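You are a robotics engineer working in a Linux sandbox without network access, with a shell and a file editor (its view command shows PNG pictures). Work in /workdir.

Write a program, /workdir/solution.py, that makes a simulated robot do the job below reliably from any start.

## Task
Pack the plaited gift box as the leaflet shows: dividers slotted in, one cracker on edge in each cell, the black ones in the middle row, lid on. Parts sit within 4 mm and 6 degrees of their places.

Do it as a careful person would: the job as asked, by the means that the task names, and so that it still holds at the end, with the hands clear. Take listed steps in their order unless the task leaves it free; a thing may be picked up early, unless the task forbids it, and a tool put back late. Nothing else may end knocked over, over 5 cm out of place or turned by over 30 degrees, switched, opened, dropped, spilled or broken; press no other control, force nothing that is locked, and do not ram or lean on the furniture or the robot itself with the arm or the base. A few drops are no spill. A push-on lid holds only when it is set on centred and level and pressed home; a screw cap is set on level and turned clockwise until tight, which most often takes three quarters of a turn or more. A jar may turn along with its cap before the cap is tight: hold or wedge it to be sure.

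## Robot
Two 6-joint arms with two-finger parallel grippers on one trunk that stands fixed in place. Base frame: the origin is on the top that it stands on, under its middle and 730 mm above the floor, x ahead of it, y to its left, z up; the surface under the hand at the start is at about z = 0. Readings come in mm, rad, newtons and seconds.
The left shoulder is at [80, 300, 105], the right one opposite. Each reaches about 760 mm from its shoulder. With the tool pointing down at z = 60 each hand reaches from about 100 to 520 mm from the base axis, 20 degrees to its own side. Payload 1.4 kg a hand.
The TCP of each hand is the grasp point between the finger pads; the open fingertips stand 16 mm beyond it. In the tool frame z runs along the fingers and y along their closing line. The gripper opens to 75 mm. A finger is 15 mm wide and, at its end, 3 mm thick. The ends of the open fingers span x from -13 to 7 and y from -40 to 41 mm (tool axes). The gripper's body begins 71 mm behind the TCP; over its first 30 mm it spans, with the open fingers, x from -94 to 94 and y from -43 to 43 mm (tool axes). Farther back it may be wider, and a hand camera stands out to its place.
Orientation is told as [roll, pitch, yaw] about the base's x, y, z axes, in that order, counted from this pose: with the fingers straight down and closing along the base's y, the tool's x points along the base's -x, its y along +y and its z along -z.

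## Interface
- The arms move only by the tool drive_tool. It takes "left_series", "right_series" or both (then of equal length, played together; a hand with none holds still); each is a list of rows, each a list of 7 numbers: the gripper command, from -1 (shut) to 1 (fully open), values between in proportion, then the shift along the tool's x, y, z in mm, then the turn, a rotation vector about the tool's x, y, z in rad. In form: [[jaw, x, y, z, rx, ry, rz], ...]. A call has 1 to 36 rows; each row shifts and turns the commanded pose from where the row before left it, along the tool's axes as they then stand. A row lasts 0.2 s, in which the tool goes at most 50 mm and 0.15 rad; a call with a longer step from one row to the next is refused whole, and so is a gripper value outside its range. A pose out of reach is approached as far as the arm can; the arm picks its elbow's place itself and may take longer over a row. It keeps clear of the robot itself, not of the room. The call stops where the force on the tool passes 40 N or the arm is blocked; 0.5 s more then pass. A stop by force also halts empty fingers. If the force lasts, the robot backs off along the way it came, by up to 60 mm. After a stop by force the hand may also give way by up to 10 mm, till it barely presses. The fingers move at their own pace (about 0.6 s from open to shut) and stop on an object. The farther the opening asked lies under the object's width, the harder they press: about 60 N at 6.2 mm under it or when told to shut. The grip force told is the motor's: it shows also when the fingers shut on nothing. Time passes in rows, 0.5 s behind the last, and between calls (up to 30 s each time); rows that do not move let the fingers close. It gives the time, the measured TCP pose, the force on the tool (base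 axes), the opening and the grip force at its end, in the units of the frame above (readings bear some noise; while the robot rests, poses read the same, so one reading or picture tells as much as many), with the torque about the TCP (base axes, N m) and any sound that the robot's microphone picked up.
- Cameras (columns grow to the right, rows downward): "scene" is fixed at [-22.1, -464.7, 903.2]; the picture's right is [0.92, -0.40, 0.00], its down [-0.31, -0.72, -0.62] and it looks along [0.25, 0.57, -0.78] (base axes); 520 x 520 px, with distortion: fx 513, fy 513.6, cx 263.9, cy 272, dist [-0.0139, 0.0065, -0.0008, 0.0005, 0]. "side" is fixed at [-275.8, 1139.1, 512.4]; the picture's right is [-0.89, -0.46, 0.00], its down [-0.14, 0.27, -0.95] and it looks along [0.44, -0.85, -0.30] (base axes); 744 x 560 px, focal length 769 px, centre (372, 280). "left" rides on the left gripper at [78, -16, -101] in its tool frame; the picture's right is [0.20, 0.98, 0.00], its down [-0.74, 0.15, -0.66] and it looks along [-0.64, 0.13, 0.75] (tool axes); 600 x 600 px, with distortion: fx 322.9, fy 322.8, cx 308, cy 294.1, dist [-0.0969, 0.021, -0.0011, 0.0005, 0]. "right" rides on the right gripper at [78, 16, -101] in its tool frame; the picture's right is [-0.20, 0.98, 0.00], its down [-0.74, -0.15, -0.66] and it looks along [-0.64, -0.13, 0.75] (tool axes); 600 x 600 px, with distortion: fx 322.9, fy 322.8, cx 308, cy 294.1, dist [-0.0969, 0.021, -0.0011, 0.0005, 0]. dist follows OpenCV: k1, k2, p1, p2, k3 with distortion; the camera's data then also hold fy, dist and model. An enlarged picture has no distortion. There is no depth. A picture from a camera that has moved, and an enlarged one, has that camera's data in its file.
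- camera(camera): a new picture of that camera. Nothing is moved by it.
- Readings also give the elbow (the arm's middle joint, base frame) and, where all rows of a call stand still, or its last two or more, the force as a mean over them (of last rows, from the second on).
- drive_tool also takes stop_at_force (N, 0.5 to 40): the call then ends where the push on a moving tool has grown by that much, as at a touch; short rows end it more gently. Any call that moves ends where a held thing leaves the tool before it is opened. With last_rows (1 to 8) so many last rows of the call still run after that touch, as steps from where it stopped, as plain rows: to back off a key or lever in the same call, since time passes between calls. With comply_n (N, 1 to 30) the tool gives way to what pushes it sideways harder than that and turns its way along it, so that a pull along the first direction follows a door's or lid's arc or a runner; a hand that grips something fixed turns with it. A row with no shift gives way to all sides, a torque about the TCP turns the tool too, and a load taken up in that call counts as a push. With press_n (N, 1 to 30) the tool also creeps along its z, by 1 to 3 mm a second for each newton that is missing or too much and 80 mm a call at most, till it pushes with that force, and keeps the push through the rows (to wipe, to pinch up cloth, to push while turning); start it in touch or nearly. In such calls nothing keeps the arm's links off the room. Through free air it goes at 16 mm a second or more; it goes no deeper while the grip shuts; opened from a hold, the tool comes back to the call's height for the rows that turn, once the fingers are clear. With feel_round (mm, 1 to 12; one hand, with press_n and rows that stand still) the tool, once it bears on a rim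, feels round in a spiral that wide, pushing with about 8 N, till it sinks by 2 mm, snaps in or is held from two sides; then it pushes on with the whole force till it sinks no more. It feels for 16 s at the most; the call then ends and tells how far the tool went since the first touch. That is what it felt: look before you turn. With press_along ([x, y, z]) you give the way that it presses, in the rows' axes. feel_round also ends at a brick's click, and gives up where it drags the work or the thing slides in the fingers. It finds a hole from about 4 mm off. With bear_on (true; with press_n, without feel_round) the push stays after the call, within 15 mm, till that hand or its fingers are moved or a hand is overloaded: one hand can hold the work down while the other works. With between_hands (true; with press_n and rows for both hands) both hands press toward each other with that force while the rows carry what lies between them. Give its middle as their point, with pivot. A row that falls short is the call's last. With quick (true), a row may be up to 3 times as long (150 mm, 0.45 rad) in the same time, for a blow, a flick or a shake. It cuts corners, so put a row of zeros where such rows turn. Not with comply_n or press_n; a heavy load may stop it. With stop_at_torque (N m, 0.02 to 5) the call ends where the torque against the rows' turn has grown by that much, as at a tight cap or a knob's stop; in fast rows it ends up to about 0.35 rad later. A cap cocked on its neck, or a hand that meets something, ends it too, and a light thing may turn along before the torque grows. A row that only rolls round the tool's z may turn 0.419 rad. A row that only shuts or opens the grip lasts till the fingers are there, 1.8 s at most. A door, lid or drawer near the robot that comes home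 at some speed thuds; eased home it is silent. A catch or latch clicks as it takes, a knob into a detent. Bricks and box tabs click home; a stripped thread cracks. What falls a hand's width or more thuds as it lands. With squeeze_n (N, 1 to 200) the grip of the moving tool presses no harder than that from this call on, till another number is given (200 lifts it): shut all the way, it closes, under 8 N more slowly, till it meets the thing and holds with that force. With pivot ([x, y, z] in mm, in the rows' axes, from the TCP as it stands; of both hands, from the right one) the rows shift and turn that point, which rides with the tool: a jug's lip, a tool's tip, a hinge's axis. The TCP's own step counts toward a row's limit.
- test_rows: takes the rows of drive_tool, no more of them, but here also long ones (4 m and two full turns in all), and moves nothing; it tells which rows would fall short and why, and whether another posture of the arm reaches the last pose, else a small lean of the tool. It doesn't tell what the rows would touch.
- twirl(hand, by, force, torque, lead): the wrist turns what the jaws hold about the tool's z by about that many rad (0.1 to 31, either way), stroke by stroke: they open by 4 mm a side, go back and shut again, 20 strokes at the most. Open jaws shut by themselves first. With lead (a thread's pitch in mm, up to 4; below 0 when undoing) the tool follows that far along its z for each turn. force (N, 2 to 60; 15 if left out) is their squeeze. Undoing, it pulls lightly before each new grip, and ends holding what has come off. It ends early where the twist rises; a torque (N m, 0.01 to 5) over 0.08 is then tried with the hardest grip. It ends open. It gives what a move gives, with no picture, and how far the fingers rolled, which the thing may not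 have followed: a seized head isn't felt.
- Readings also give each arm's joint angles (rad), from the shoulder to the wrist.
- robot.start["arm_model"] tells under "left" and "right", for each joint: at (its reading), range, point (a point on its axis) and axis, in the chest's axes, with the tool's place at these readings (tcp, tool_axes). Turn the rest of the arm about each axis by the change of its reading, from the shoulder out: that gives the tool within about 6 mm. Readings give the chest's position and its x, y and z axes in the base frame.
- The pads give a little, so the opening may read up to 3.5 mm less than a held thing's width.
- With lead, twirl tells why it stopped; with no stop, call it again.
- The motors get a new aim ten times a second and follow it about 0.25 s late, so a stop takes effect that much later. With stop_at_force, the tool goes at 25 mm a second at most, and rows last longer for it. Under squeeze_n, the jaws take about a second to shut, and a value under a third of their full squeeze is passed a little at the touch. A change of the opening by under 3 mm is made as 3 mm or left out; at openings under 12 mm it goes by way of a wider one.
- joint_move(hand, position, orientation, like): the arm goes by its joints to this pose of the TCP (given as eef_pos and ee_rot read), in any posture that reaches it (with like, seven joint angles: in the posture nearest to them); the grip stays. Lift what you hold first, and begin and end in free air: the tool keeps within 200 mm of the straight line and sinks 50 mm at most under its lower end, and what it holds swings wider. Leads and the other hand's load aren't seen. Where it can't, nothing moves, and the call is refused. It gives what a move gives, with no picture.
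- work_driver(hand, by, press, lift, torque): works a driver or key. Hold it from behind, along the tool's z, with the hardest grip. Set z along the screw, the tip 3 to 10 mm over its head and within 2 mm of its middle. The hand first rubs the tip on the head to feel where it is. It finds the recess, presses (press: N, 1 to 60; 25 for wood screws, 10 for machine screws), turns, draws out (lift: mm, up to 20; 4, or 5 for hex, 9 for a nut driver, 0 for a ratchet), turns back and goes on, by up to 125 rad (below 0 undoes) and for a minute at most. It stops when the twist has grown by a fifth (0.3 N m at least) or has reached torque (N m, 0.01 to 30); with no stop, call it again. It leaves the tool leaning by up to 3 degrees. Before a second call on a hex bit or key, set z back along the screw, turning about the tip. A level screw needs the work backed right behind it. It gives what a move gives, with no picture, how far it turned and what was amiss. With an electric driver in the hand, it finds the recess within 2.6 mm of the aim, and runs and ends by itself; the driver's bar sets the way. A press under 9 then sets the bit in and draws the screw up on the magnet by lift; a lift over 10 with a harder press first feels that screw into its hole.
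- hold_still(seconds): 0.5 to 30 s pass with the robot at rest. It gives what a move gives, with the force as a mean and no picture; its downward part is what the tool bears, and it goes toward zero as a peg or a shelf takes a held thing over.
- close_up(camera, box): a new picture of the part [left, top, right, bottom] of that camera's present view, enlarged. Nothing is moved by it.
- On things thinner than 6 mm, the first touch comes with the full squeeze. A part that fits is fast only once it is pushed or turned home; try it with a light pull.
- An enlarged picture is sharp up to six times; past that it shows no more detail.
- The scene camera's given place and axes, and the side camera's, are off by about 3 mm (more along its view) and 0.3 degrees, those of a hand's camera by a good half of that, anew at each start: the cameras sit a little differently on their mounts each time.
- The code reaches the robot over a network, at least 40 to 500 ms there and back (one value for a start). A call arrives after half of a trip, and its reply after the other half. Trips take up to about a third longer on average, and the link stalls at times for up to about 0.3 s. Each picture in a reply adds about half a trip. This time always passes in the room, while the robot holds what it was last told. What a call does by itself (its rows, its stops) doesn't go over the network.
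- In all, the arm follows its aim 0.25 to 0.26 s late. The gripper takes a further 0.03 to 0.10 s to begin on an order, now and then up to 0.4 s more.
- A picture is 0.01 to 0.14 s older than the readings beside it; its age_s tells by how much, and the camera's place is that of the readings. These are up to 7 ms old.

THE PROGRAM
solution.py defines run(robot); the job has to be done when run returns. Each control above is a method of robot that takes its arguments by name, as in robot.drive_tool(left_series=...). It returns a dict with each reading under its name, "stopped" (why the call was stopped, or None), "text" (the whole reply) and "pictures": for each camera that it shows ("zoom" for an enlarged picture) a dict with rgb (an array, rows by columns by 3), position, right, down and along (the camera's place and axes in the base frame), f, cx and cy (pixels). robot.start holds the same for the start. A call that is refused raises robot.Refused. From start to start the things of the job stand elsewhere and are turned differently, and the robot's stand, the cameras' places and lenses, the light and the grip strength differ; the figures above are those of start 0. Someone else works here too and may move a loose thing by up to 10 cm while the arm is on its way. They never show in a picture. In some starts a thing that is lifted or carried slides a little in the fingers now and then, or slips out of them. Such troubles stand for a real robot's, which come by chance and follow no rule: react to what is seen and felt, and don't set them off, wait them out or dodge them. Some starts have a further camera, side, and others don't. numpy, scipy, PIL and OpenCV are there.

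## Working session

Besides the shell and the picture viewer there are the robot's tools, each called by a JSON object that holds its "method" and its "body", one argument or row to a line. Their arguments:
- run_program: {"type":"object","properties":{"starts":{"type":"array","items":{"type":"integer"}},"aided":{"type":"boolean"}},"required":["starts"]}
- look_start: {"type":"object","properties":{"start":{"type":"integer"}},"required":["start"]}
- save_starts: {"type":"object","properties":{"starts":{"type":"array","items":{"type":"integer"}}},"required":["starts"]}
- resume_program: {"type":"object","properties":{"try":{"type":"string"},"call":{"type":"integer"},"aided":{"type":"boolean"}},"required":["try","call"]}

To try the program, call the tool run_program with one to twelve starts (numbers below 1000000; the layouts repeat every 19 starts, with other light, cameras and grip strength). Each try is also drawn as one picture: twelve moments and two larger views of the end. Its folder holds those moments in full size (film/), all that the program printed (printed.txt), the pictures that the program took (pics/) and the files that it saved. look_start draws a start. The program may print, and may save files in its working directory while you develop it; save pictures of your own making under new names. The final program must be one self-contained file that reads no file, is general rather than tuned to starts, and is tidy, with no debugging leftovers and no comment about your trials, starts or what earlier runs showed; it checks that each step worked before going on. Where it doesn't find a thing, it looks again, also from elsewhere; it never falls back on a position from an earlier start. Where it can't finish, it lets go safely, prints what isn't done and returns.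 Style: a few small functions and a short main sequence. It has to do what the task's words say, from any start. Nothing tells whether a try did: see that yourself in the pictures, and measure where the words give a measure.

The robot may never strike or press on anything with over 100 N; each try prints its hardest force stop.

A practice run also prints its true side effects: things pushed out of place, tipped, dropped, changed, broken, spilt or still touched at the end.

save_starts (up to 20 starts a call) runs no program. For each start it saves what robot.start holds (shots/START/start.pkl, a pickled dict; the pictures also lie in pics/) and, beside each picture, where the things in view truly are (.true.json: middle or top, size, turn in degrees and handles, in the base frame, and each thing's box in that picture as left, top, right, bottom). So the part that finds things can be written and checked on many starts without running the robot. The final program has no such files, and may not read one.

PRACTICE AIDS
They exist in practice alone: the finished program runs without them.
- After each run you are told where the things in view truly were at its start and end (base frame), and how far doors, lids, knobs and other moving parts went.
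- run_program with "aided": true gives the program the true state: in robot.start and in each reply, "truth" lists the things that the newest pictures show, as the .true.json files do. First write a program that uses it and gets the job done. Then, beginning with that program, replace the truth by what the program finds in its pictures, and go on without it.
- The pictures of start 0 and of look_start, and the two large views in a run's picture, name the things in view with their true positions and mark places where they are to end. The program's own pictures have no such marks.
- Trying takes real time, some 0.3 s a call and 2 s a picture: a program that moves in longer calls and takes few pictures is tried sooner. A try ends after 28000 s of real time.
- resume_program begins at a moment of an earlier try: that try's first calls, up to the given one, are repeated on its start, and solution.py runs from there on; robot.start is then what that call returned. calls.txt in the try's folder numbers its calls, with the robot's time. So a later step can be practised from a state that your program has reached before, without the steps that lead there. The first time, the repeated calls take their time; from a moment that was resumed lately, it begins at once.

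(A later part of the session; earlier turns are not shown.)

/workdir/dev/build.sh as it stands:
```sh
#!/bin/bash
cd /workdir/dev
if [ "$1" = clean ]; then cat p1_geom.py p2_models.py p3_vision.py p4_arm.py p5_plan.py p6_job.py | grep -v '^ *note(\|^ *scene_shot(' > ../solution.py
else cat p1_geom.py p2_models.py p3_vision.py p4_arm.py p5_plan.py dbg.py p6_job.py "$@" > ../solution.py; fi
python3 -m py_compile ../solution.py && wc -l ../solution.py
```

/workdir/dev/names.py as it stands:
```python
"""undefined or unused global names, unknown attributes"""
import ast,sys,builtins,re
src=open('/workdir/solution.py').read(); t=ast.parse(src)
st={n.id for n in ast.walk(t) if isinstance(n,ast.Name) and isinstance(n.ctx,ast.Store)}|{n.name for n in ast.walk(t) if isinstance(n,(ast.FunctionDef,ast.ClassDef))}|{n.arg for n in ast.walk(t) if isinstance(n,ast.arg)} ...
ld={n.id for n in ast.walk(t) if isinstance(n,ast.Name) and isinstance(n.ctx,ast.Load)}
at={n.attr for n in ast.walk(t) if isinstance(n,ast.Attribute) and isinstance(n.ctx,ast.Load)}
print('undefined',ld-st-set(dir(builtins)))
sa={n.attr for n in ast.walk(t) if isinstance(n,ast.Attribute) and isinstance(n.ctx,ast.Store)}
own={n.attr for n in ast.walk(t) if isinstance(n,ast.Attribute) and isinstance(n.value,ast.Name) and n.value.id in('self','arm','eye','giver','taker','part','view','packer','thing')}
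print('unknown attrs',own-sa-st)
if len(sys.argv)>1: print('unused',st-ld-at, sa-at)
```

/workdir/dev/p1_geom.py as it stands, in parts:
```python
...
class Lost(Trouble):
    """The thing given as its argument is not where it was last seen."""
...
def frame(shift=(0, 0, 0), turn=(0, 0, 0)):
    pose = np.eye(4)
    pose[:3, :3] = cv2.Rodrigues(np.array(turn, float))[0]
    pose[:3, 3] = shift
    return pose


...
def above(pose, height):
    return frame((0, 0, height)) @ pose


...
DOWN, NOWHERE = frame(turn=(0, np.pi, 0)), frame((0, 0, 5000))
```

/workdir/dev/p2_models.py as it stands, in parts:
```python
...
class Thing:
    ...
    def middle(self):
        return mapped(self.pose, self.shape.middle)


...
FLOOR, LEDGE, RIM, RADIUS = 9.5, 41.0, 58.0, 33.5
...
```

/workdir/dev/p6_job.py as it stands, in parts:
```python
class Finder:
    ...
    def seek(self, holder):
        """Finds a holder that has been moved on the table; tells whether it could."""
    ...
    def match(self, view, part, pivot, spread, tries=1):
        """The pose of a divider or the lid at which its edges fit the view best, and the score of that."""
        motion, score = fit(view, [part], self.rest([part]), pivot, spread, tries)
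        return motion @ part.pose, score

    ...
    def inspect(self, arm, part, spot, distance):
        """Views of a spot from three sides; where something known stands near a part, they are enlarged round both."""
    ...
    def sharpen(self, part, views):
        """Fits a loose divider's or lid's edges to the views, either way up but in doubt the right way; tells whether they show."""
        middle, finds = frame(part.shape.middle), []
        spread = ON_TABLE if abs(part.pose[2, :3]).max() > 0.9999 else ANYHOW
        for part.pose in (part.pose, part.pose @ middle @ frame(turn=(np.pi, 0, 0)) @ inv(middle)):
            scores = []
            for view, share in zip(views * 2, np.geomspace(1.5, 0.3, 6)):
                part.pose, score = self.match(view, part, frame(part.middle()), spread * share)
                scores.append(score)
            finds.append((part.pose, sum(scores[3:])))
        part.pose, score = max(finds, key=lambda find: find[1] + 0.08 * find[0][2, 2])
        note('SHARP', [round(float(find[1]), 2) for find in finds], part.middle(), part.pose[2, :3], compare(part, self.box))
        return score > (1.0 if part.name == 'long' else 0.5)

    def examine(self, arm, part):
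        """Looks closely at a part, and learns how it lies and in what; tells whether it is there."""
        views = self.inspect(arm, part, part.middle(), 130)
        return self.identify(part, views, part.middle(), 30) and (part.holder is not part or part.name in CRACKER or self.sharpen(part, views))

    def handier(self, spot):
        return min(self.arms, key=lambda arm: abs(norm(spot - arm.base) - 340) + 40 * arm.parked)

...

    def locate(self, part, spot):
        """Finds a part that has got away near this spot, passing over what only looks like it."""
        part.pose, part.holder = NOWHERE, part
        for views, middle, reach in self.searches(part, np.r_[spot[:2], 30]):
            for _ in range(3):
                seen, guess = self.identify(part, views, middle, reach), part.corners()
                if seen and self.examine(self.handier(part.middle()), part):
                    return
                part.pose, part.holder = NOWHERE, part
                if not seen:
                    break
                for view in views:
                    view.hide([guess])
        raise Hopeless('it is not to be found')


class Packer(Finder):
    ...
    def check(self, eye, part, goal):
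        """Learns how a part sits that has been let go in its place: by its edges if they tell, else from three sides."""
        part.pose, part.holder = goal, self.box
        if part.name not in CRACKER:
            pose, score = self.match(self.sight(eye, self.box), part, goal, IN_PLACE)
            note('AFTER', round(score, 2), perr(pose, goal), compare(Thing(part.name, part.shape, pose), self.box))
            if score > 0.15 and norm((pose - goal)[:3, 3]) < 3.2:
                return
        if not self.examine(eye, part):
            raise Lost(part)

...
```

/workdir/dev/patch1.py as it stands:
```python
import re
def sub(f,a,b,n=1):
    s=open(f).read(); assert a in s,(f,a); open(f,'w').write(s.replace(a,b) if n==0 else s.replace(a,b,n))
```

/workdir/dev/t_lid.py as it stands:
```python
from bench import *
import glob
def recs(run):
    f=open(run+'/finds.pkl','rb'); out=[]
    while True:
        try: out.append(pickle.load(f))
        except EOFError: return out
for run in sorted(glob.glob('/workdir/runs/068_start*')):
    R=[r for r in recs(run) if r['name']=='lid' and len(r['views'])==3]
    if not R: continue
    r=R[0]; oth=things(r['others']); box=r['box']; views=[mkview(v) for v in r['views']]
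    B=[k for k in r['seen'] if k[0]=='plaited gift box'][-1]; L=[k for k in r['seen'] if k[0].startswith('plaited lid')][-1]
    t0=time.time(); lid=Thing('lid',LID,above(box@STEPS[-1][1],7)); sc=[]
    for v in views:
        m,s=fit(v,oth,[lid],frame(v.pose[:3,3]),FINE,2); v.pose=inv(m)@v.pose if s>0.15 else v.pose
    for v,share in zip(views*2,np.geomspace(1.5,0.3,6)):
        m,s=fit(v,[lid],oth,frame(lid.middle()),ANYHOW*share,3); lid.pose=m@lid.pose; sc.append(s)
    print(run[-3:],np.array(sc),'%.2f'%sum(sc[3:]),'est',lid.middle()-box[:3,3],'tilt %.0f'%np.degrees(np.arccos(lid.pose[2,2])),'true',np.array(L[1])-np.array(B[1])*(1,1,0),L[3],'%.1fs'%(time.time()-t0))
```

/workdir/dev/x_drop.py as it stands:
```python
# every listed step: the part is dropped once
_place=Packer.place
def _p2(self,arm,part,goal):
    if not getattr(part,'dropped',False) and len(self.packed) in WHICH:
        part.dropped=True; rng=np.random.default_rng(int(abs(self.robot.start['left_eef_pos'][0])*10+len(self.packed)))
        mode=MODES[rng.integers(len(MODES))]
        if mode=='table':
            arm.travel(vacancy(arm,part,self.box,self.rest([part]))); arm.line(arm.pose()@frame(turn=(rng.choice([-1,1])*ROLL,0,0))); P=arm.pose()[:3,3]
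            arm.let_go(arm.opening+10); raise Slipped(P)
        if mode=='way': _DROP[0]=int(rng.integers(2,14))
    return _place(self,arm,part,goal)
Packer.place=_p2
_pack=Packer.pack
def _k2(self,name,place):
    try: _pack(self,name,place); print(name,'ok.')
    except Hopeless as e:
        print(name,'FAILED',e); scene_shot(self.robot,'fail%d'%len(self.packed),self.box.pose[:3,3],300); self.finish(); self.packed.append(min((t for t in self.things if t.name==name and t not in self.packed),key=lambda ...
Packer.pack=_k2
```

```bash
cd /workdir/dev; cat > /tmp/p.py <<'EOF'
from patch1 import sub
sub('p6_job.py','''    def locate(self, part, spot):
        """Finds a part that has got away near this spot, passing over what only looks like it."""
        part.pose, part.holder = NOWHERE, part
''','''    def spot_lid(self, lid, spot):
        """Finds the lid by its edges, if it lies on the box, straight or askew, or on the table near a spot."""
        lid.pose, lid.holder = above(self.box.pose, LEDGE + 7), lid
        if self.sharpen(lid, self.inspect(self.handier(lid.middle()), lid, lid.middle(), 150)):
            return True
        lid.pose = frame((*spot[:2], 0))
        return self.seek(lid)

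    def locate(self, part, spot):
        """Finds a part that has got away near this spot, passing over what only looks like it."""
        if part.name == 'lid' and self.spot_lid(part, spot):
            return
        part.pose, part.holder = NOWHERE, part
''')
sub('p6_job.py','''self.match(view, part, frame(part.middle()), spread * share)''','''self.match(view, part, frame(part.middle()), spread * share, tries=3)''')
sub('p6_job.py','''        return score > (1.0 if part.name == 'long' else 0.5)''','''        return score > (0.5 if part.name == 'short' else 1.0)''')
sub('p6_job.py','''        if not self.examine(eye, part):
            raise Lost(part)''','''        if part.name == 'lid' or not self.examine(eye, part):
            raise Lost(part)''')
EOF
PYTHONPATH=. python3 /tmp/p.py; cat > /tmp/sc.py <<'EOF'
MODES=['way']; ROLL=0.35; WHICH=(9,)
EOF
cd ..; dev/build.sh x_drop.py /tmp/sc.py; python3 dev/names.py u; head -5 runs/068_start321/calls.txt; grep -c . runs/068_start321/calls.txt; grep -h SHARP runs/06[2-8]*/log.txt | wc -l
```

```text
1610 ../solution.py
undefined set()
unknown attrs {'args'}
unused {None, '_tm', 'run', '_', 'truth', '__str__', '_ROBOT', '__getattr__'} {'dropped', 'quiet'}
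1 7.9 s drive_tool
2 12.1 s drive_tool
3 20.2 s drive_tool
4 24.4 s drive_tool
5 24.7 s close_up
1219
511
```

```bash
cd /workdir/dev; sed -i 's/ANYHOW\*share,3)/ANYHOW*share,1)/' t_lid.py; PYTHONPATH=.:$PYTHONPATH python3 t_lid.py
```

```text
320 [0. 0. 0. 0. 0. 0.] 0.00 est [ 0.   0.  83.5] tilt 0 true [ 174. -142.   36.] 0 0.1s
321 [0.57 0.54 0.41 0.57 0.53 0.4 ] 1.50 est [-8.02 -6.3  92.97] tilt 10 true [-7. -6. 93.] 9 1.4s
322 [0.07 0.13 0.1  0.2  0.05 0.05] 0.30 est [ -4.59 -18.25  68.09] tilt 21 true [ 174. -162.   36.] 0 1.0s
323 [0.11 0.03 0.06 0.06 0.04 0.07] 0.17 est [ 1.65  6.01 68.31] tilt 15 true [  74. -123.   72.] 26 1.2s
324 [0.16 0.1  0.08 0.07 0.11 0.07] 0.25 est [ 6.12 -6.2  74.  ] tilt 9 true [ 83. -17.  66.] 41 1.4s
325 [0.47 0.41 0.41 0.48 0.41 0.4 ] 1.29 est [-10.23  -5.33  97.44] tilt 10 true [-8. -6. 93.] 9 1.4s
326 [0.01 0.11 0.05 0.08 0.05 0.04] 0.17 est [-1.65 14.56 79.98] tilt 7 true [ 183. -220.   36.] 0 0.7s
327 [0. 0. 0. 0. 0. 0.] 0.00 est [ 0.   0.  83.5] tilt 0 true [ 0. -6. 85.] 5 0.1s
329 [0.12 0.03 0.05 0.11 0.04 0.03] 0.18 est [16.38 10.51 85.17] tilt 19 true [ 136. -186.   36.] 0 0.8s
331 [0.5  0.53 0.44 0.5  0.53 0.44] 1.48 est [-1.49 -0.54 79.39] tilt 1 true [ 0.  0. 78.] 0 1.4s
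332 [0.62 0.42 0.57 0.62 0.43 0.57] 1.62 est [-8.02  0.59 88.12] tilt 8 true [-6.  1. 85.] 8 1.4s
333 [0.31 0.2  0.17 0.08 0.08 0.2 ] 0.35 est [ 2.24 -7.   66.55] tilt 20 true [ 157. -187.   36.] 0 0.7s
```

```bash
cd /workdir/dev; sed -i 's/spread \* share, tries=3)/spread * share)/' p6_job.py; cd ..; dev/build.sh x_drop.py /tmp/sc.py; python3 dev/names.py u; grep -n "spread \* share" solution.py
```

```text
1610 ../solution.py
undefined set()
unknown attrs {'args'}
unused {'_tm', 'run', None, '_ROBOT', 'truth', '__str__', '__getattr__', '_'} {'quiet', 'dropped'}
1261:                part.pose, score = self.match(view, part, frame(part.middle()), spread * share)
```

{"method": "run_program", "body": {
  "starts": [320,322,321,325,327,332,124,326,340,341],
  "aided": true
}}

```text
start 320: the program ran to its end; ended at 1472 s after 896 calls; force stops 0; side effects: none; picture: runs/069_start320/film.png
truly, at the start (base frame, mm): plaited lid middle [420.0, -230.0, 36.0], turned -90.0 degrees; long cream divider middle [385.0, 186.0, 27.0], turned -93.0 degrees; long cream divider middle [423.0, 184.0, 27.0], turned -93.0 degrees; short brown divider middle [347.0, 188.0, 27.0], turned -93.0 degrees; black fried cracker middle [172.0, 220.0, 38.0], turned -112.0 degrees; yellow fried cracker middle [224.0, 199.0, 38.0], turned -112.0 degrees; pink fried cracker middle [276.0, 178.0, 38.0], turned -112.0 degrees; pink fried cracker middle [206.0, -266.0, 38.0], turned -70.0 degrees; black fried cracker middle [258.0, -247.0, 38.0], turned -70.0 degrees; yellow fried cracker middle [311.0, -227.0, 38.0], turned -70.0 degrees; clear lid middle [395.0, 390.0, 13.0], turned -90.0 degrees; slotted block middle [385.0, 186.0, 9.0], turned -93.0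 degrees; cooling stand middle [258.0, -247.0, 17.0], turned -70.0 degrees; orange crank wheel middle [258.0, 345.0, 23.0], turned -90.0 degrees; white gear middle [270.0, 440.0, 6.0], turned -90.0 degrees; cooling stand middle [224.0, 199.0, 17.0], turned -112.0 degrees
truly, at the end (base frame, mm): plaited lid middle [240.0, -32.0, 78.0], turned -90.0 degrees; long cream divider middle [256.0, -32.0, 32.0], turned -90.0 degrees; long cream divider middle [222.0, -32.0, 32.0], turned -90.0 degrees; short brown divider middle [239.0, -32.0, 32.0], turned 0.0 degrees; black fried cracker middle [240.0, 9.0, 44.0], turned -90.0 degrees; yellow fried cracker middle [273.0, 9.0, 44.0], turned -90.0 degrees; pink fried cracker middle [204.0, 11.0, 44.0], turned -90.0 degrees; pink fried cracker middle [204.0, -70.0, 44.0], turned 90.0 degrees; black fried cracker middle [239.0, -71.0, 44.0], turned 90.0 degrees; yellow fried cracker middle [274.0, -73.0, 44.0], turned 90.0 degrees
long ok.
long ok.
short ok.
black ok.
black ok.
yellow ok.
yellow ok.
pink ok.
pink ok.
Trouble with the lid part: it slips out of the fingers.
lid ok.

start 322: the program ran to its end; ended at 1373 s after 916 calls; force stops 0; side effects: none; picture: runs/069_start322/film.png
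truly, at the start (base frame, mm): plaited lid middle [420.0, -230.0, 36.0], turned -90.0 degrees; long cream divider middle [405.0, 144.0, 27.0], turned -96.0 degrees; long cream divider middle [443.0, 140.0, 27.0], turned -96.0 degrees; short brown divider middle [367.0, 148.0, 27.0], turned -96.0 degrees; black fried cracker middle [184.0, 181.0, 38.0], turned -66.0 degrees; yellow fried cracker middle [235.0, 204.0, 38.0], turned -66.0 degrees; pink fried cracker middle [286.0, 226.0, 38.0], turned -66.0 degrees; pink fried cracker middle [211.0, -221.0, 38.0], turned -84.0 degrees; black fried cracker middle [266.0, -215.0, 38.0], turned -84.0 degrees; yellow fried cracker middle [322.0, -210.0, 38.0], turned -84.0 degrees; clear lid middle [395.0, 390.0, 13.0], turned -90.0 degrees; orange crank wheel middle [258.0, 345.0, 23.0], turned -90.0 degrees; slotted block middle [405.0, 144.0, 9.0], turned -96.0 degrees; cooling stand middle [266.0, -215.0, 17.0], turned -84.0 degrees; cooling stand middle [235.0, 204.0, 17.0], turned -66.0 degrees; white gear middle [270.0, 440.0, 6.0], turned -90.0 degrees
truly, at the end (base frame, mm): plaited lid middle [240.0, -32.0, 78.0], turned -89.0 degrees; long cream divider middle [258.0, -31.0, 32.0], turned -90.0 degrees; long cream divider middle [223.0, -31.0, 32.0], turned -90.0 degrees; short brown divider middle [240.0, -31.0, 32.0], turned 0.0 degrees; black fried cracker middle [239.0, 7.0, 44.0], turned -89.0 degrees; yellow fried cracker middle [276.0, 9.0, 44.0], turned -90.0 degrees; pink fried cracker middle [206.0, -72.0, 44.0], turned -89.0 degrees; pink fried cracker middle [207.0, 9.0, 44.0], turned -90.0 degrees; black fried cracker middle [241.0, -71.0, 44.0], turned -90.0 degrees; yellow fried cracker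 middle [276.0, -71.0, 44.0], turned -89.0 degrees
long ok.
long ok.
short ok.
black ok.
black ok.
yellow ok.
yellow ok.
pink ok.
pink ok.
Trouble with the lid part: it slips out of the fingers.
lid ok.

start 321: the program ran to its end; ended at 1640 s after 902 calls; force stops 0; side effects: none; picture: runs/069_start321/film.png
truly, at the start (base frame, mm): plaited lid middle [441.0, -96.0, 36.0], turned -96.0 degrees; long cream divider middle [449.0, 204.0, 27.0], turned -99.0 degrees; long cream divider middle [486.0, 199.0, 27.0], turned -99.0 degrees; short brown divider middle [411.0, 210.0, 27.0], turned -99.0 degrees; black fried cracker middle [180.0, 247.0, 38.0], turned -93.0 degrees; yellow fried cracker middle [236.0, 244.0, 38.0], turned -93.0 degrees; pink fried cracker middle [292.0, 241.0, 38.0], turned -93.0 degrees; pink fried cracker middle [173.0, -175.0, 38.0], turned -93.0 degrees; black fried cracker middle [228.0, -178.0, 38.0], turned -93.0 degrees; yellow fried cracker middle [284.0, -181.0, 38.0], turned -93.0 degrees; slotted block middle [449.0, 204.0, 9.0], turned -99.0 degrees; orange crank wheel middle [308.0, 395.0, 23.0], turned -90.0 degrees; clear lid middle [445.0, 440.0, 13.0], turned -90.0 degrees; cooling stand middle [236.0, 244.0, 17.0], turned -93.0 degrees; brass bush middle [235.0, 420.0, 5.0], turned -90.0 degrees; cooling stand middle [228.0, -178.0, 17.0], turned -93.0 degrees
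truly, at the end (base frame, mm): plaited lid middle [288.0, 20.0, 78.0], turned -90.0 degrees; long cream divider middle [306.0, 20.0, 32.0], turned -90.0 degrees; long cream divider middle [271.0, 20.0, 32.0], turned -90.0 degrees; short brown divider middle [289.0, 20.0, 32.0], turned 0.0 degrees; yellow fried cracker middle [323.0, 59.0, 44.0], turned -90.0 degrees; pink fried cracker middle [255.0, 59.0, 44.0], turned -90.0 degrees; pink fried cracker middle [255.0, -20.0, 44.0], turned -90.0 degrees; black fried cracker middle [291.0, -21.0, 44.0], turned -90.0 degrees; yellow fried cracker middle [324.0, -23.0, 44.0], turned -90.0 degrees
long ok.
long ok.
short ok.
black ok.
black ok.
yellow ok.
yellow ok.
pink ok.
pink ok.
Trouble with the lid part: it slips out of the fingers.
Trouble with the lid part: the lid cannot be seen where expected.
Trouble with the lid part: the lid cannot be seen where expected.
Trouble with the lid part: the lid cannot be seen where expected.
Trouble with the lid part: the lid cannot be seen where expected.
Trouble with the lid part: the lid cannot be seen where expected.
Trouble with the lid part: the lid cannot be seen where expected.
Trouble with the lid part: the lid cannot be seen where expected.
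lid FAILED the lid cannot be seen where expected

start 325: the program ran to its end; ended at 1559 s after 955 calls; force stops 0; side effects: none; picture: runs/069_start325/film.png
truly, at the start (base frame, mm): plaited lid middle [457.0, -212.0, 36.0], turned -92.0 degrees; long cream divider middle [461.0, 15.0, 27.0], turned -84.0 degrees; long cream divider middle [499.0, 19.0, 27.0], turned -84.0 degrees; short brown divider middle [423.0, 11.0, 27.0], turned -84.0 degrees; black fried cracker middle [239.0, 162.0, 38.0], turned -104.0 degrees; yellow fried cracker middle [293.0, 148.0, 38.0], turned -104.0 degrees; pink fried cracker middle [348.0, 135.0, 38.0], turned -104.0 degrees; pink fried cracker middle [225.0, -293.0, 38.0], turned -71.0 degrees; black fried cracker middle [278.0, -276.0, 38.0], turned -71.0 degrees; yellow fried cracker middle [332.0, -258.0, 38.0], turned -71.0 degrees; clear lid middle [445.0, 340.0, 13.0], turned -90.0 degrees; orange crank wheel middle [308.0, 295.0, 23.0], turned -90.0 degrees; white gear middle [320.0, 390.0, 6.0], turned -90.0 degrees; cooling stand middle [278.0, -276.0, 17.0], turned -71.0 degrees; brass bush middle [235.0, 320.0, 5.0], turned -90.0 degrees; cooling stand middle [293.0, 148.0, 17.0], turned -104.0 degrees
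truly, at the end (base frame, mm): plaited lid middle [295.0, -87.0, 92.0], turned -91.0 degrees; long cream divider middle [306.0, -81.0, 37.0], turned -91.0 degrees; long cream divider middle [272.0, -81.0, 41.0], turned -91.0 degrees; short brown divider middle [289.0, -82.0, 39.0], turned -1.0 degrees; black fried cracker middle [293.0, -46.0, 50.0], turned -90.0 degrees; yellow fried cracker middle [327.0, -47.0, 45.0], turned -90.0 degrees; pink fried cracker middle [260.0, -46.0, 54.0], turned -91.0 degrees; pink fried cracker middle [258.0, -120.0, 55.0], turned 90.0 degrees; black fried cracker middle [294.0, -118.0, 50.0], turned 89.0 degrees; yellow fried cracker middle [328.0, -121.0, 45.0], turned 89.0 degrees
long ok.
long ok.
short ok.
black ok.
black ok.
yellow ok.
yellow ok.
pink ok.
pink ok.
Trouble with the lid part: it slips out of the fingers.
lid FAILED it is not to be found

start 327: the program ran to its end; ended at 1670 s after 949 calls; force stops 0; side effects: none; picture: runs/069_start327/film.png
truly, at the start (base frame, mm): plaited lid middle [468.0, -190.0, 36.0], turned -91.0 degrees; long cream divider middle [449.0, 171.0, 27.0], turned -76.0 degrees; long cream divider middle [486.0, 180.0, 27.0], turned -76.0 degrees; short brown divider middle [412.0, 162.0, 27.0], turned -76.0 degrees; black fried cracker middle [146.0, 217.0, 38.0], turned -103.0 degrees; yellow fried cracker middle [201.0, 205.0, 38.0], turned -103.0 degrees; pink fried cracker middle [256.0, 192.0, 38.0], turned -103.0 degrees; pink fried cracker middle [249.0, -229.0, 38.0], turned -71.0 degrees; black fried cracker middle [302.0, -211.0, 38.0], turned -71.0 degrees; yellow fried cracker middle [355.0, -193.0, 38.0], turned -71.0 degrees; orange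 crank wheel middle [308.0, 395.0, 23.0], turned -90.0 degrees; cooling stand middle [302.0, -211.0, 17.0], turned -71.0 degrees; slotted block middle [449.0, 171.0, 9.0], turned -76.0 degrees; clear lid middle [445.0, 440.0, 13.0], turned -90.0 degrees; brass bush middle [235.0, 420.0, 5.0], turned -90.0 degrees; white gear middle [320.0, 490.0, 6.0], turned -90.0 degrees
truly, at the end (base frame, mm): plaited lid middle [289.0, 14.0, 85.0], turned -90.0 degrees; long cream divider middle [307.0, 21.0, 32.0], turned -90.0 degrees; long cream divider middle [272.0, 20.0, 32.0], turned -90.0 degrees; short brown divider middle [290.0, 21.0, 32.0], turned 0.0 degrees; black fried cracker middle [290.0, 56.0, 44.0], turned -89.0 degrees; yellow fried cracker middle [324.0, 60.0, 44.0], turned -89.0 degrees; pink fried cracker middle [255.0, 59.0, 44.0], turned -89.0 degrees; pink fried cracker middle [256.0, -21.0, 44.0], turned -90.0 degrees; black fried cracker middle [290.0, -18.0, 44.0], turned 91.0 degrees; yellow fried cracker middle [326.0, -18.0, 44.0], turned 90.0 degrees
long ok.
long ok.
short ok.
black ok.
black ok.
yellow ok.
yellow ok.
pink ok.
pink ok.
Trouble with the lid part: it slips out of the fingers.
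Trouble with the lid part: the lid cannot be seen where expected.
Trouble with the lid part: the lid cannot be seen where expected.
Trouble with the lid part: the lid cannot be seen where expected.
Trouble with the lid part: the lid cannot be seen where expected.
Trouble with the lid part: the lid cannot be seen where expected.
Trouble with the lid part: the lid cannot be seen where expected.
Trouble with the lid part: the lid cannot be seen where expected.
lid FAILED the lid cannot be seen where expected

start 332: the program ran to its end; ended at 1517 s after 926 calls; force stops 0; side effects: none; picture: runs/069_start332/film.png
truly, at the start (base frame, mm): plaited lid middle [442.0, -306.0, 36.0], turned -97.0 degrees; long cream divider middle [453.0, 121.0, 27.0], turned -88.0 degrees; long cream divider middle [491.0, 122.0, 27.0], turned -88.0 degrees; short brown divider middle [415.0, 119.0, 27.0], turned -88.0 degrees; black fried cracker middle [134.0, 72.0, 38.0], turned -81.0 degrees; yellow fried cracker middle [190.0, 80.0, 38.0], turned -81.0 degrees; pink fried cracker middle [245.0, 89.0, 38.0], turned -81.0 degrees; pink fried cracker middle [220.0, -317.0, 38.0], turned -66.0 degrees; black fried cracker middle [271.0, -294.0, 38.0], turned -66.0 degrees; yellow fried cracker middle [322.0, -271.0, 38.0], turned -66.0 degrees; clear lid middle [445.0, 340.0, 13.0], turned -90.0 degrees; orange crank wheel middle [308.0, 295.0, 23.0], turned -90.0 degrees; white gear middle [320.0, 390.0, 6.0], turned -90.0 degrees; cooling stand middle [271.0, -294.0, 17.0], turned -66.0 degrees; brass bush middle [235.0, 320.0, 5.0], turned -90.0 degrees; slotted block middle [453.0, 121.0, 9.0], turned -88.0 degrees
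truly, at the end (base frame, mm): plaited lid middle [292.0, -82.0, 78.0], turned -90.0 degrees; long cream divider middle [309.0, -80.0, 32.0], turned -90.0 degrees; long cream divider middle [274.0, -81.0, 32.0], turned -90.0 degrees; short brown divider middle [292.0, -81.0, 32.0], turned 0.0 degrees; black fried cracker middle [296.0, -44.0, 43.0], turned -90.0 degrees; yellow fried cracker middle [330.0, -46.0, 43.0], turned -90.0 degrees; pink fried cracker middle [261.0, -45.0, 43.0], turned -90.0 degrees; pink fried cracker middle [261.0, -118.0, 43.0], turned 90.0 degrees; black fried cracker middle [296.0, -120.0, 43.0], turned 90.0 degrees; yellow fried cracker middle [330.0, -124.0, 43.0], turned 90.0 degrees
long ok.
long ok.
short ok.
black ok.
black ok.
yellow ok.
yellow ok.
pink ok.
pink ok.
Trouble with the lid part: it slips out of the fingers.
lid FAILED it is not to be found

start 124: the program ran to its end; ended at 1322 s after 911 calls; force stops 0; side effects: none; picture: runs/069_start124/film.png
truly, at the start (base frame, mm): plaited lid middle [446.0, -217.0, 36.0], turned -96.0 degrees; long cream divider middle [459.0, 114.0, 27.0], turned -80.0 degrees; long cream divider middle [496.0, 121.0, 27.0], turned -80.0 degrees; short brown divider middle [421.0, 108.0, 27.0], turned -80.0 degrees; black fried cracker middle [139.0, 152.0, 38.0], turned -58.0 degrees; yellow fried cracker middle [186.0, 182.0, 38.0], turned -58.0 degrees; pink fried cracker middle [234.0, 212.0, 38.0], turned -58.0 degrees; pink fried cracker middle [180.0, -187.0, 38.0], turned -120.0 degrees; black fried cracker middle [229.0, -215.0, 38.0], turned -120.0 degrees; yellow fried cracker middle [277.0, -243.0, 38.0], turned -120.0 degrees; orange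 crank wheel middle [308.0, 345.0, 23.0], turned -90.0 degrees; clear lid middle [445.0, 390.0, 13.0], turned -90.0 degrees; white gear middle [320.0, 440.0, 6.0], turned -90.0 degrees; brass bush middle [235.0, 370.0, 5.0], turned -90.0 degrees; cooling stand middle [229.0, -215.0, 17.0], turned -120.0 degrees; slotted block middle [459.0, 114.0, 9.0], turned -80.0 degrees
truly, at the end (base frame, mm): plaited lid middle [291.0, -32.0, 78.0], turned -90.0 degrees; long cream divider middle [307.0, -31.0, 32.0], turned -90.0 degrees; long cream divider middle [272.0, -31.0, 32.0], turned -90.0 degrees; short brown divider middle [290.0, -32.0, 32.0], turned 0.0 degrees; black fried cracker middle [289.0, 11.0, 44.0], turned -90.0 degrees; yellow fried cracker middle [323.0, 11.0, 44.0], turned -89.0 degrees; pink fried cracker middle [254.0, 8.0, 44.0], turned -90.0 degrees; black fried cracker middle [291.0, -70.0, 44.0], turned -90.0 degrees; yellow fried cracker middle [325.0, -68.0, 44.0], turned -90.0 degrees
long ok.
long ok.
short ok.
black ok.
black ok.
yellow ok.
yellow ok.
pink ok.
pink ok.
Trouble with the lid part: it slips out of the fingers.
lid ok.

start 326: the program ran to its end; ended at 1538 s after 918 calls; force stops 0; side effects: none; picture: runs/069_start326/film.png
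truly, at the start (base frame, mm): plaited lid middle [450.0, -299.0, 36.0], turned 100.0 degrees; long cream divider middle [464.0, 75.0, 27.0], turned -98.0 degrees; long cream divider middle [501.0, 70.0, 27.0], turned -98.0 degrees; short brown divider middle [426.0, 80.0, 27.0], turned -98.0 degrees; black fried cracker middle [134.0, 79.0, 38.0], turned -60.0 degrees; yellow fried cracker middle [183.0, 106.0, 38.0], turned -60.0 degrees; pink fried cracker middle [231.0, 134.0, 38.0], turned -60.0 degrees; pink fried cracker middle [198.0, -308.0, 38.0], turned -110.0 degrees; black fried cracker middle [251.0, -327.0, 38.0], turned -110.0 degrees; yellow fried cracker middle [304.0, -346.0, 38.0], turned -110.0 degrees; clear lid middle [445.0, 340.0, 13.0], turned -90.0 degrees; orange crank wheel middle [308.0, 295.0, 23.0], turned -90.0 degrees; white gear middle [320.0, 390.0, 6.0], turned -90.0 degrees; cooling stand middle [251.0, -327.0, 17.0], turned -110.0 degrees; brass bush middle [235.0, 320.0, 5.0], turned -90.0 degrees; red rubber pad middle [245.0, 395.0, 5.0], turned -90.0 degrees
truly, at the end (base frame, mm): plaited lid middle [291.0, -80.0, 78.0], turned -90.0 degrees; long cream divider middle [308.0, -81.0, 32.0], turned -90.0 degrees; long cream divider middle [273.0, -81.0, 32.0], turned -90.0 degrees; short brown divider middle [290.0, -81.0, 32.0], turned 0.0 degrees; black fried cracker middle [291.0, -41.0, 44.0], turned -90.0 degrees; yellow fried cracker middle [325.0, -39.0, 44.0], turned -90.0 degrees; pink fried cracker middle [256.0, -121.0, 44.0], turned -90.0 degrees; black fried cracker middle [291.0, -121.0, 44.0], turned -90.0 degrees; yellow fried cracker middle [326.0, -121.0, 44.0], turned 90.0 degrees
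long ok.
long ok.
short ok.
black ok.
black ok.
yellow ok.
yellow ok.
pink ok.
pink ok.
Trouble with the lid part: it slips out of the fingers.
lid ok.

start 340: the program ran to its end; ended at 1521 s after 932 calls; force stops 0; side effects: none; picture: runs/069_start340/film.png
truly, at the start (base frame, mm): plaited lid middle [441.0, -96.0, 36.0], turned -96.0 degrees; long cream divider middle [449.0, 204.0, 27.0], turned -99.0 degrees; long cream divider middle [486.0, 199.0, 27.0], turned -99.0 degrees; short brown divider middle [411.0, 210.0, 27.0], turned -99.0 degrees; black fried cracker middle [180.0, 247.0, 38.0], turned -93.0 degrees; yellow fried cracker middle [236.0, 244.0, 38.0], turned -93.0 degrees; pink fried cracker middle [292.0, 241.0, 38.0], turned -93.0 degrees; pink fried cracker middle [173.0, -175.0, 38.0], turned -93.0 degrees; black fried cracker middle [228.0, -178.0, 38.0], turned -93.0 degrees; yellow fried cracker middle [284.0, -181.0, 38.0], turned -93.0 degrees; slotted block middle [449.0, 204.0, 9.0], turned -99.0 degrees; orange crank wheel middle [308.0, 395.0, 23.0], turned -90.0 degrees; clear lid middle [445.0, 440.0, 13.0], turned -90.0 degrees; cooling stand middle [236.0, 244.0, 17.0], turned -93.0 degrees; brass bush middle [235.0, 420.0, 5.0], turned -90.0 degrees; cooling stand middle [228.0, -178.0, 17.0], turned -93.0 degrees
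truly, at the end (base frame, mm): plaited lid middle [291.0, 21.0, 78.0], turned 90.0 degrees; long cream divider middle [307.0, 21.0, 32.0], turned -90.0 degrees; long cream divider middle [273.0, 20.0, 32.0], turned -90.0 degrees; short brown divider middle [290.0, 20.0, 32.0], turned 0.0 degrees; black fried cracker middle [291.0, 60.0, 44.0], turned -90.0 degrees; yellow fried cracker middle [326.0, 58.0, 44.0], turned -88.0 degrees; pink fried cracker middle [253.0, 57.0, 44.0], turned -90.0 degrees; pink fried cracker middle [254.0, -20.0, 44.0], turned -92.0 degrees; black fried cracker middle [293.0, -21.0, 43.0], turned -90.0 degrees; yellow fried cracker middle [327.0, -20.0, 44.0], turned -90.0 degrees
long ok.
long ok.
short ok.
black ok.
black ok.
yellow ok.
yellow ok.
pink ok.
pink ok.
Trouble with the lid part: it slips out of the fingers.
lid ok.

start 341: the program ran to its end; ended at 2421 s after 1096 calls; force stops 0; side effects: gf black0 broken; picture: runs/069_start341/film.png
truly, at the start (base frame, mm): plaited lid middle [420.0, -230.0, 36.0], turned -90.0 degrees; long cream divider middle [405.0, 144.0, 27.0], turned -96.0 degrees; long cream divider middle [443.0, 140.0, 27.0], turned -96.0 degrees; short brown divider middle [367.0, 148.0, 27.0], turned -96.0 degrees; black fried cracker middle [184.0, 181.0, 38.0], turned -66.0 degrees; yellow fried cracker middle [235.0, 204.0, 38.0], turned -66.0 degrees; pink fried cracker middle [286.0, 226.0, 38.0], turned -66.0 degrees; pink fried cracker middle [211.0, -221.0, 38.0], turned -84.0 degrees; black fried cracker middle [266.0, -215.0, 38.0], turned -84.0 degrees; yellow fried cracker middle [322.0, -210.0, 38.0], turned -84.0 degrees; clear lid middle [395.0,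 390.0, 13.0], turned -90.0 degrees; orange crank wheel middle [258.0, 345.0, 23.0], turned -90.0 degrees; slotted block middle [405.0, 144.0, 9.0], turned -96.0 degrees; cooling stand middle [266.0, -215.0, 17.0], turned -84.0 degrees; cooling stand middle [235.0, 204.0, 17.0], turned -66.0 degrees; white gear middle [270.0, 440.0, 6.0], turned -90.0 degrees
truly, at the end (base frame, mm): plaited lid middle [431.0, -47.0, 36.0], turned -90.0 degrees; long cream divider middle [257.0, -30.0, 32.0], turned -89.0 degrees; long cream divider middle [222.0, -30.0, 32.0], turned -89.0 degrees; short brown divider middle [239.0, -31.0, 32.0], turned 0.0 degrees; black fried cracker middle [-8050.0, -950.0, -60730.0], turned -89.0 degrees; yellow fried cracker middle [272.0, 9.0, 44.0], turned -89.0 degrees; pink fried cracker middle [204.0, -73.0, 44.0], turned -90.0 degrees; pink fried cracker middle [203.0, 8.0, 43.0], turned -93.0 degrees; black fried cracker middle [239.0, -74.0, 44.0], turned -86.0 degrees; yellow fried cracker middle [275.0, -73.0, 44.0], turned -92.0 degrees
long ok.
long ok.
short ok.
black ok.
black ok.
yellow ok.
yellow ok.
pink ok.
pink ok.
Trouble with the lid part: it slips out of the fingers.
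Trouble with the lid part: the hand is held up.
Trouble with the lid part: the lid cannot be seen where expected.
Trouble with the lid part: the lid cannot be seen where expected.
Trouble with the lid part: the lid cannot be seen where expected.
Trouble with the lid part: the lid cannot be seen where expected.
Trouble with the lid part: the lid cannot be seen where expected.
Trouble with the lid part: the lid cannot be seen where expected.
lid FAILED the lid cannot be seen where expected
```

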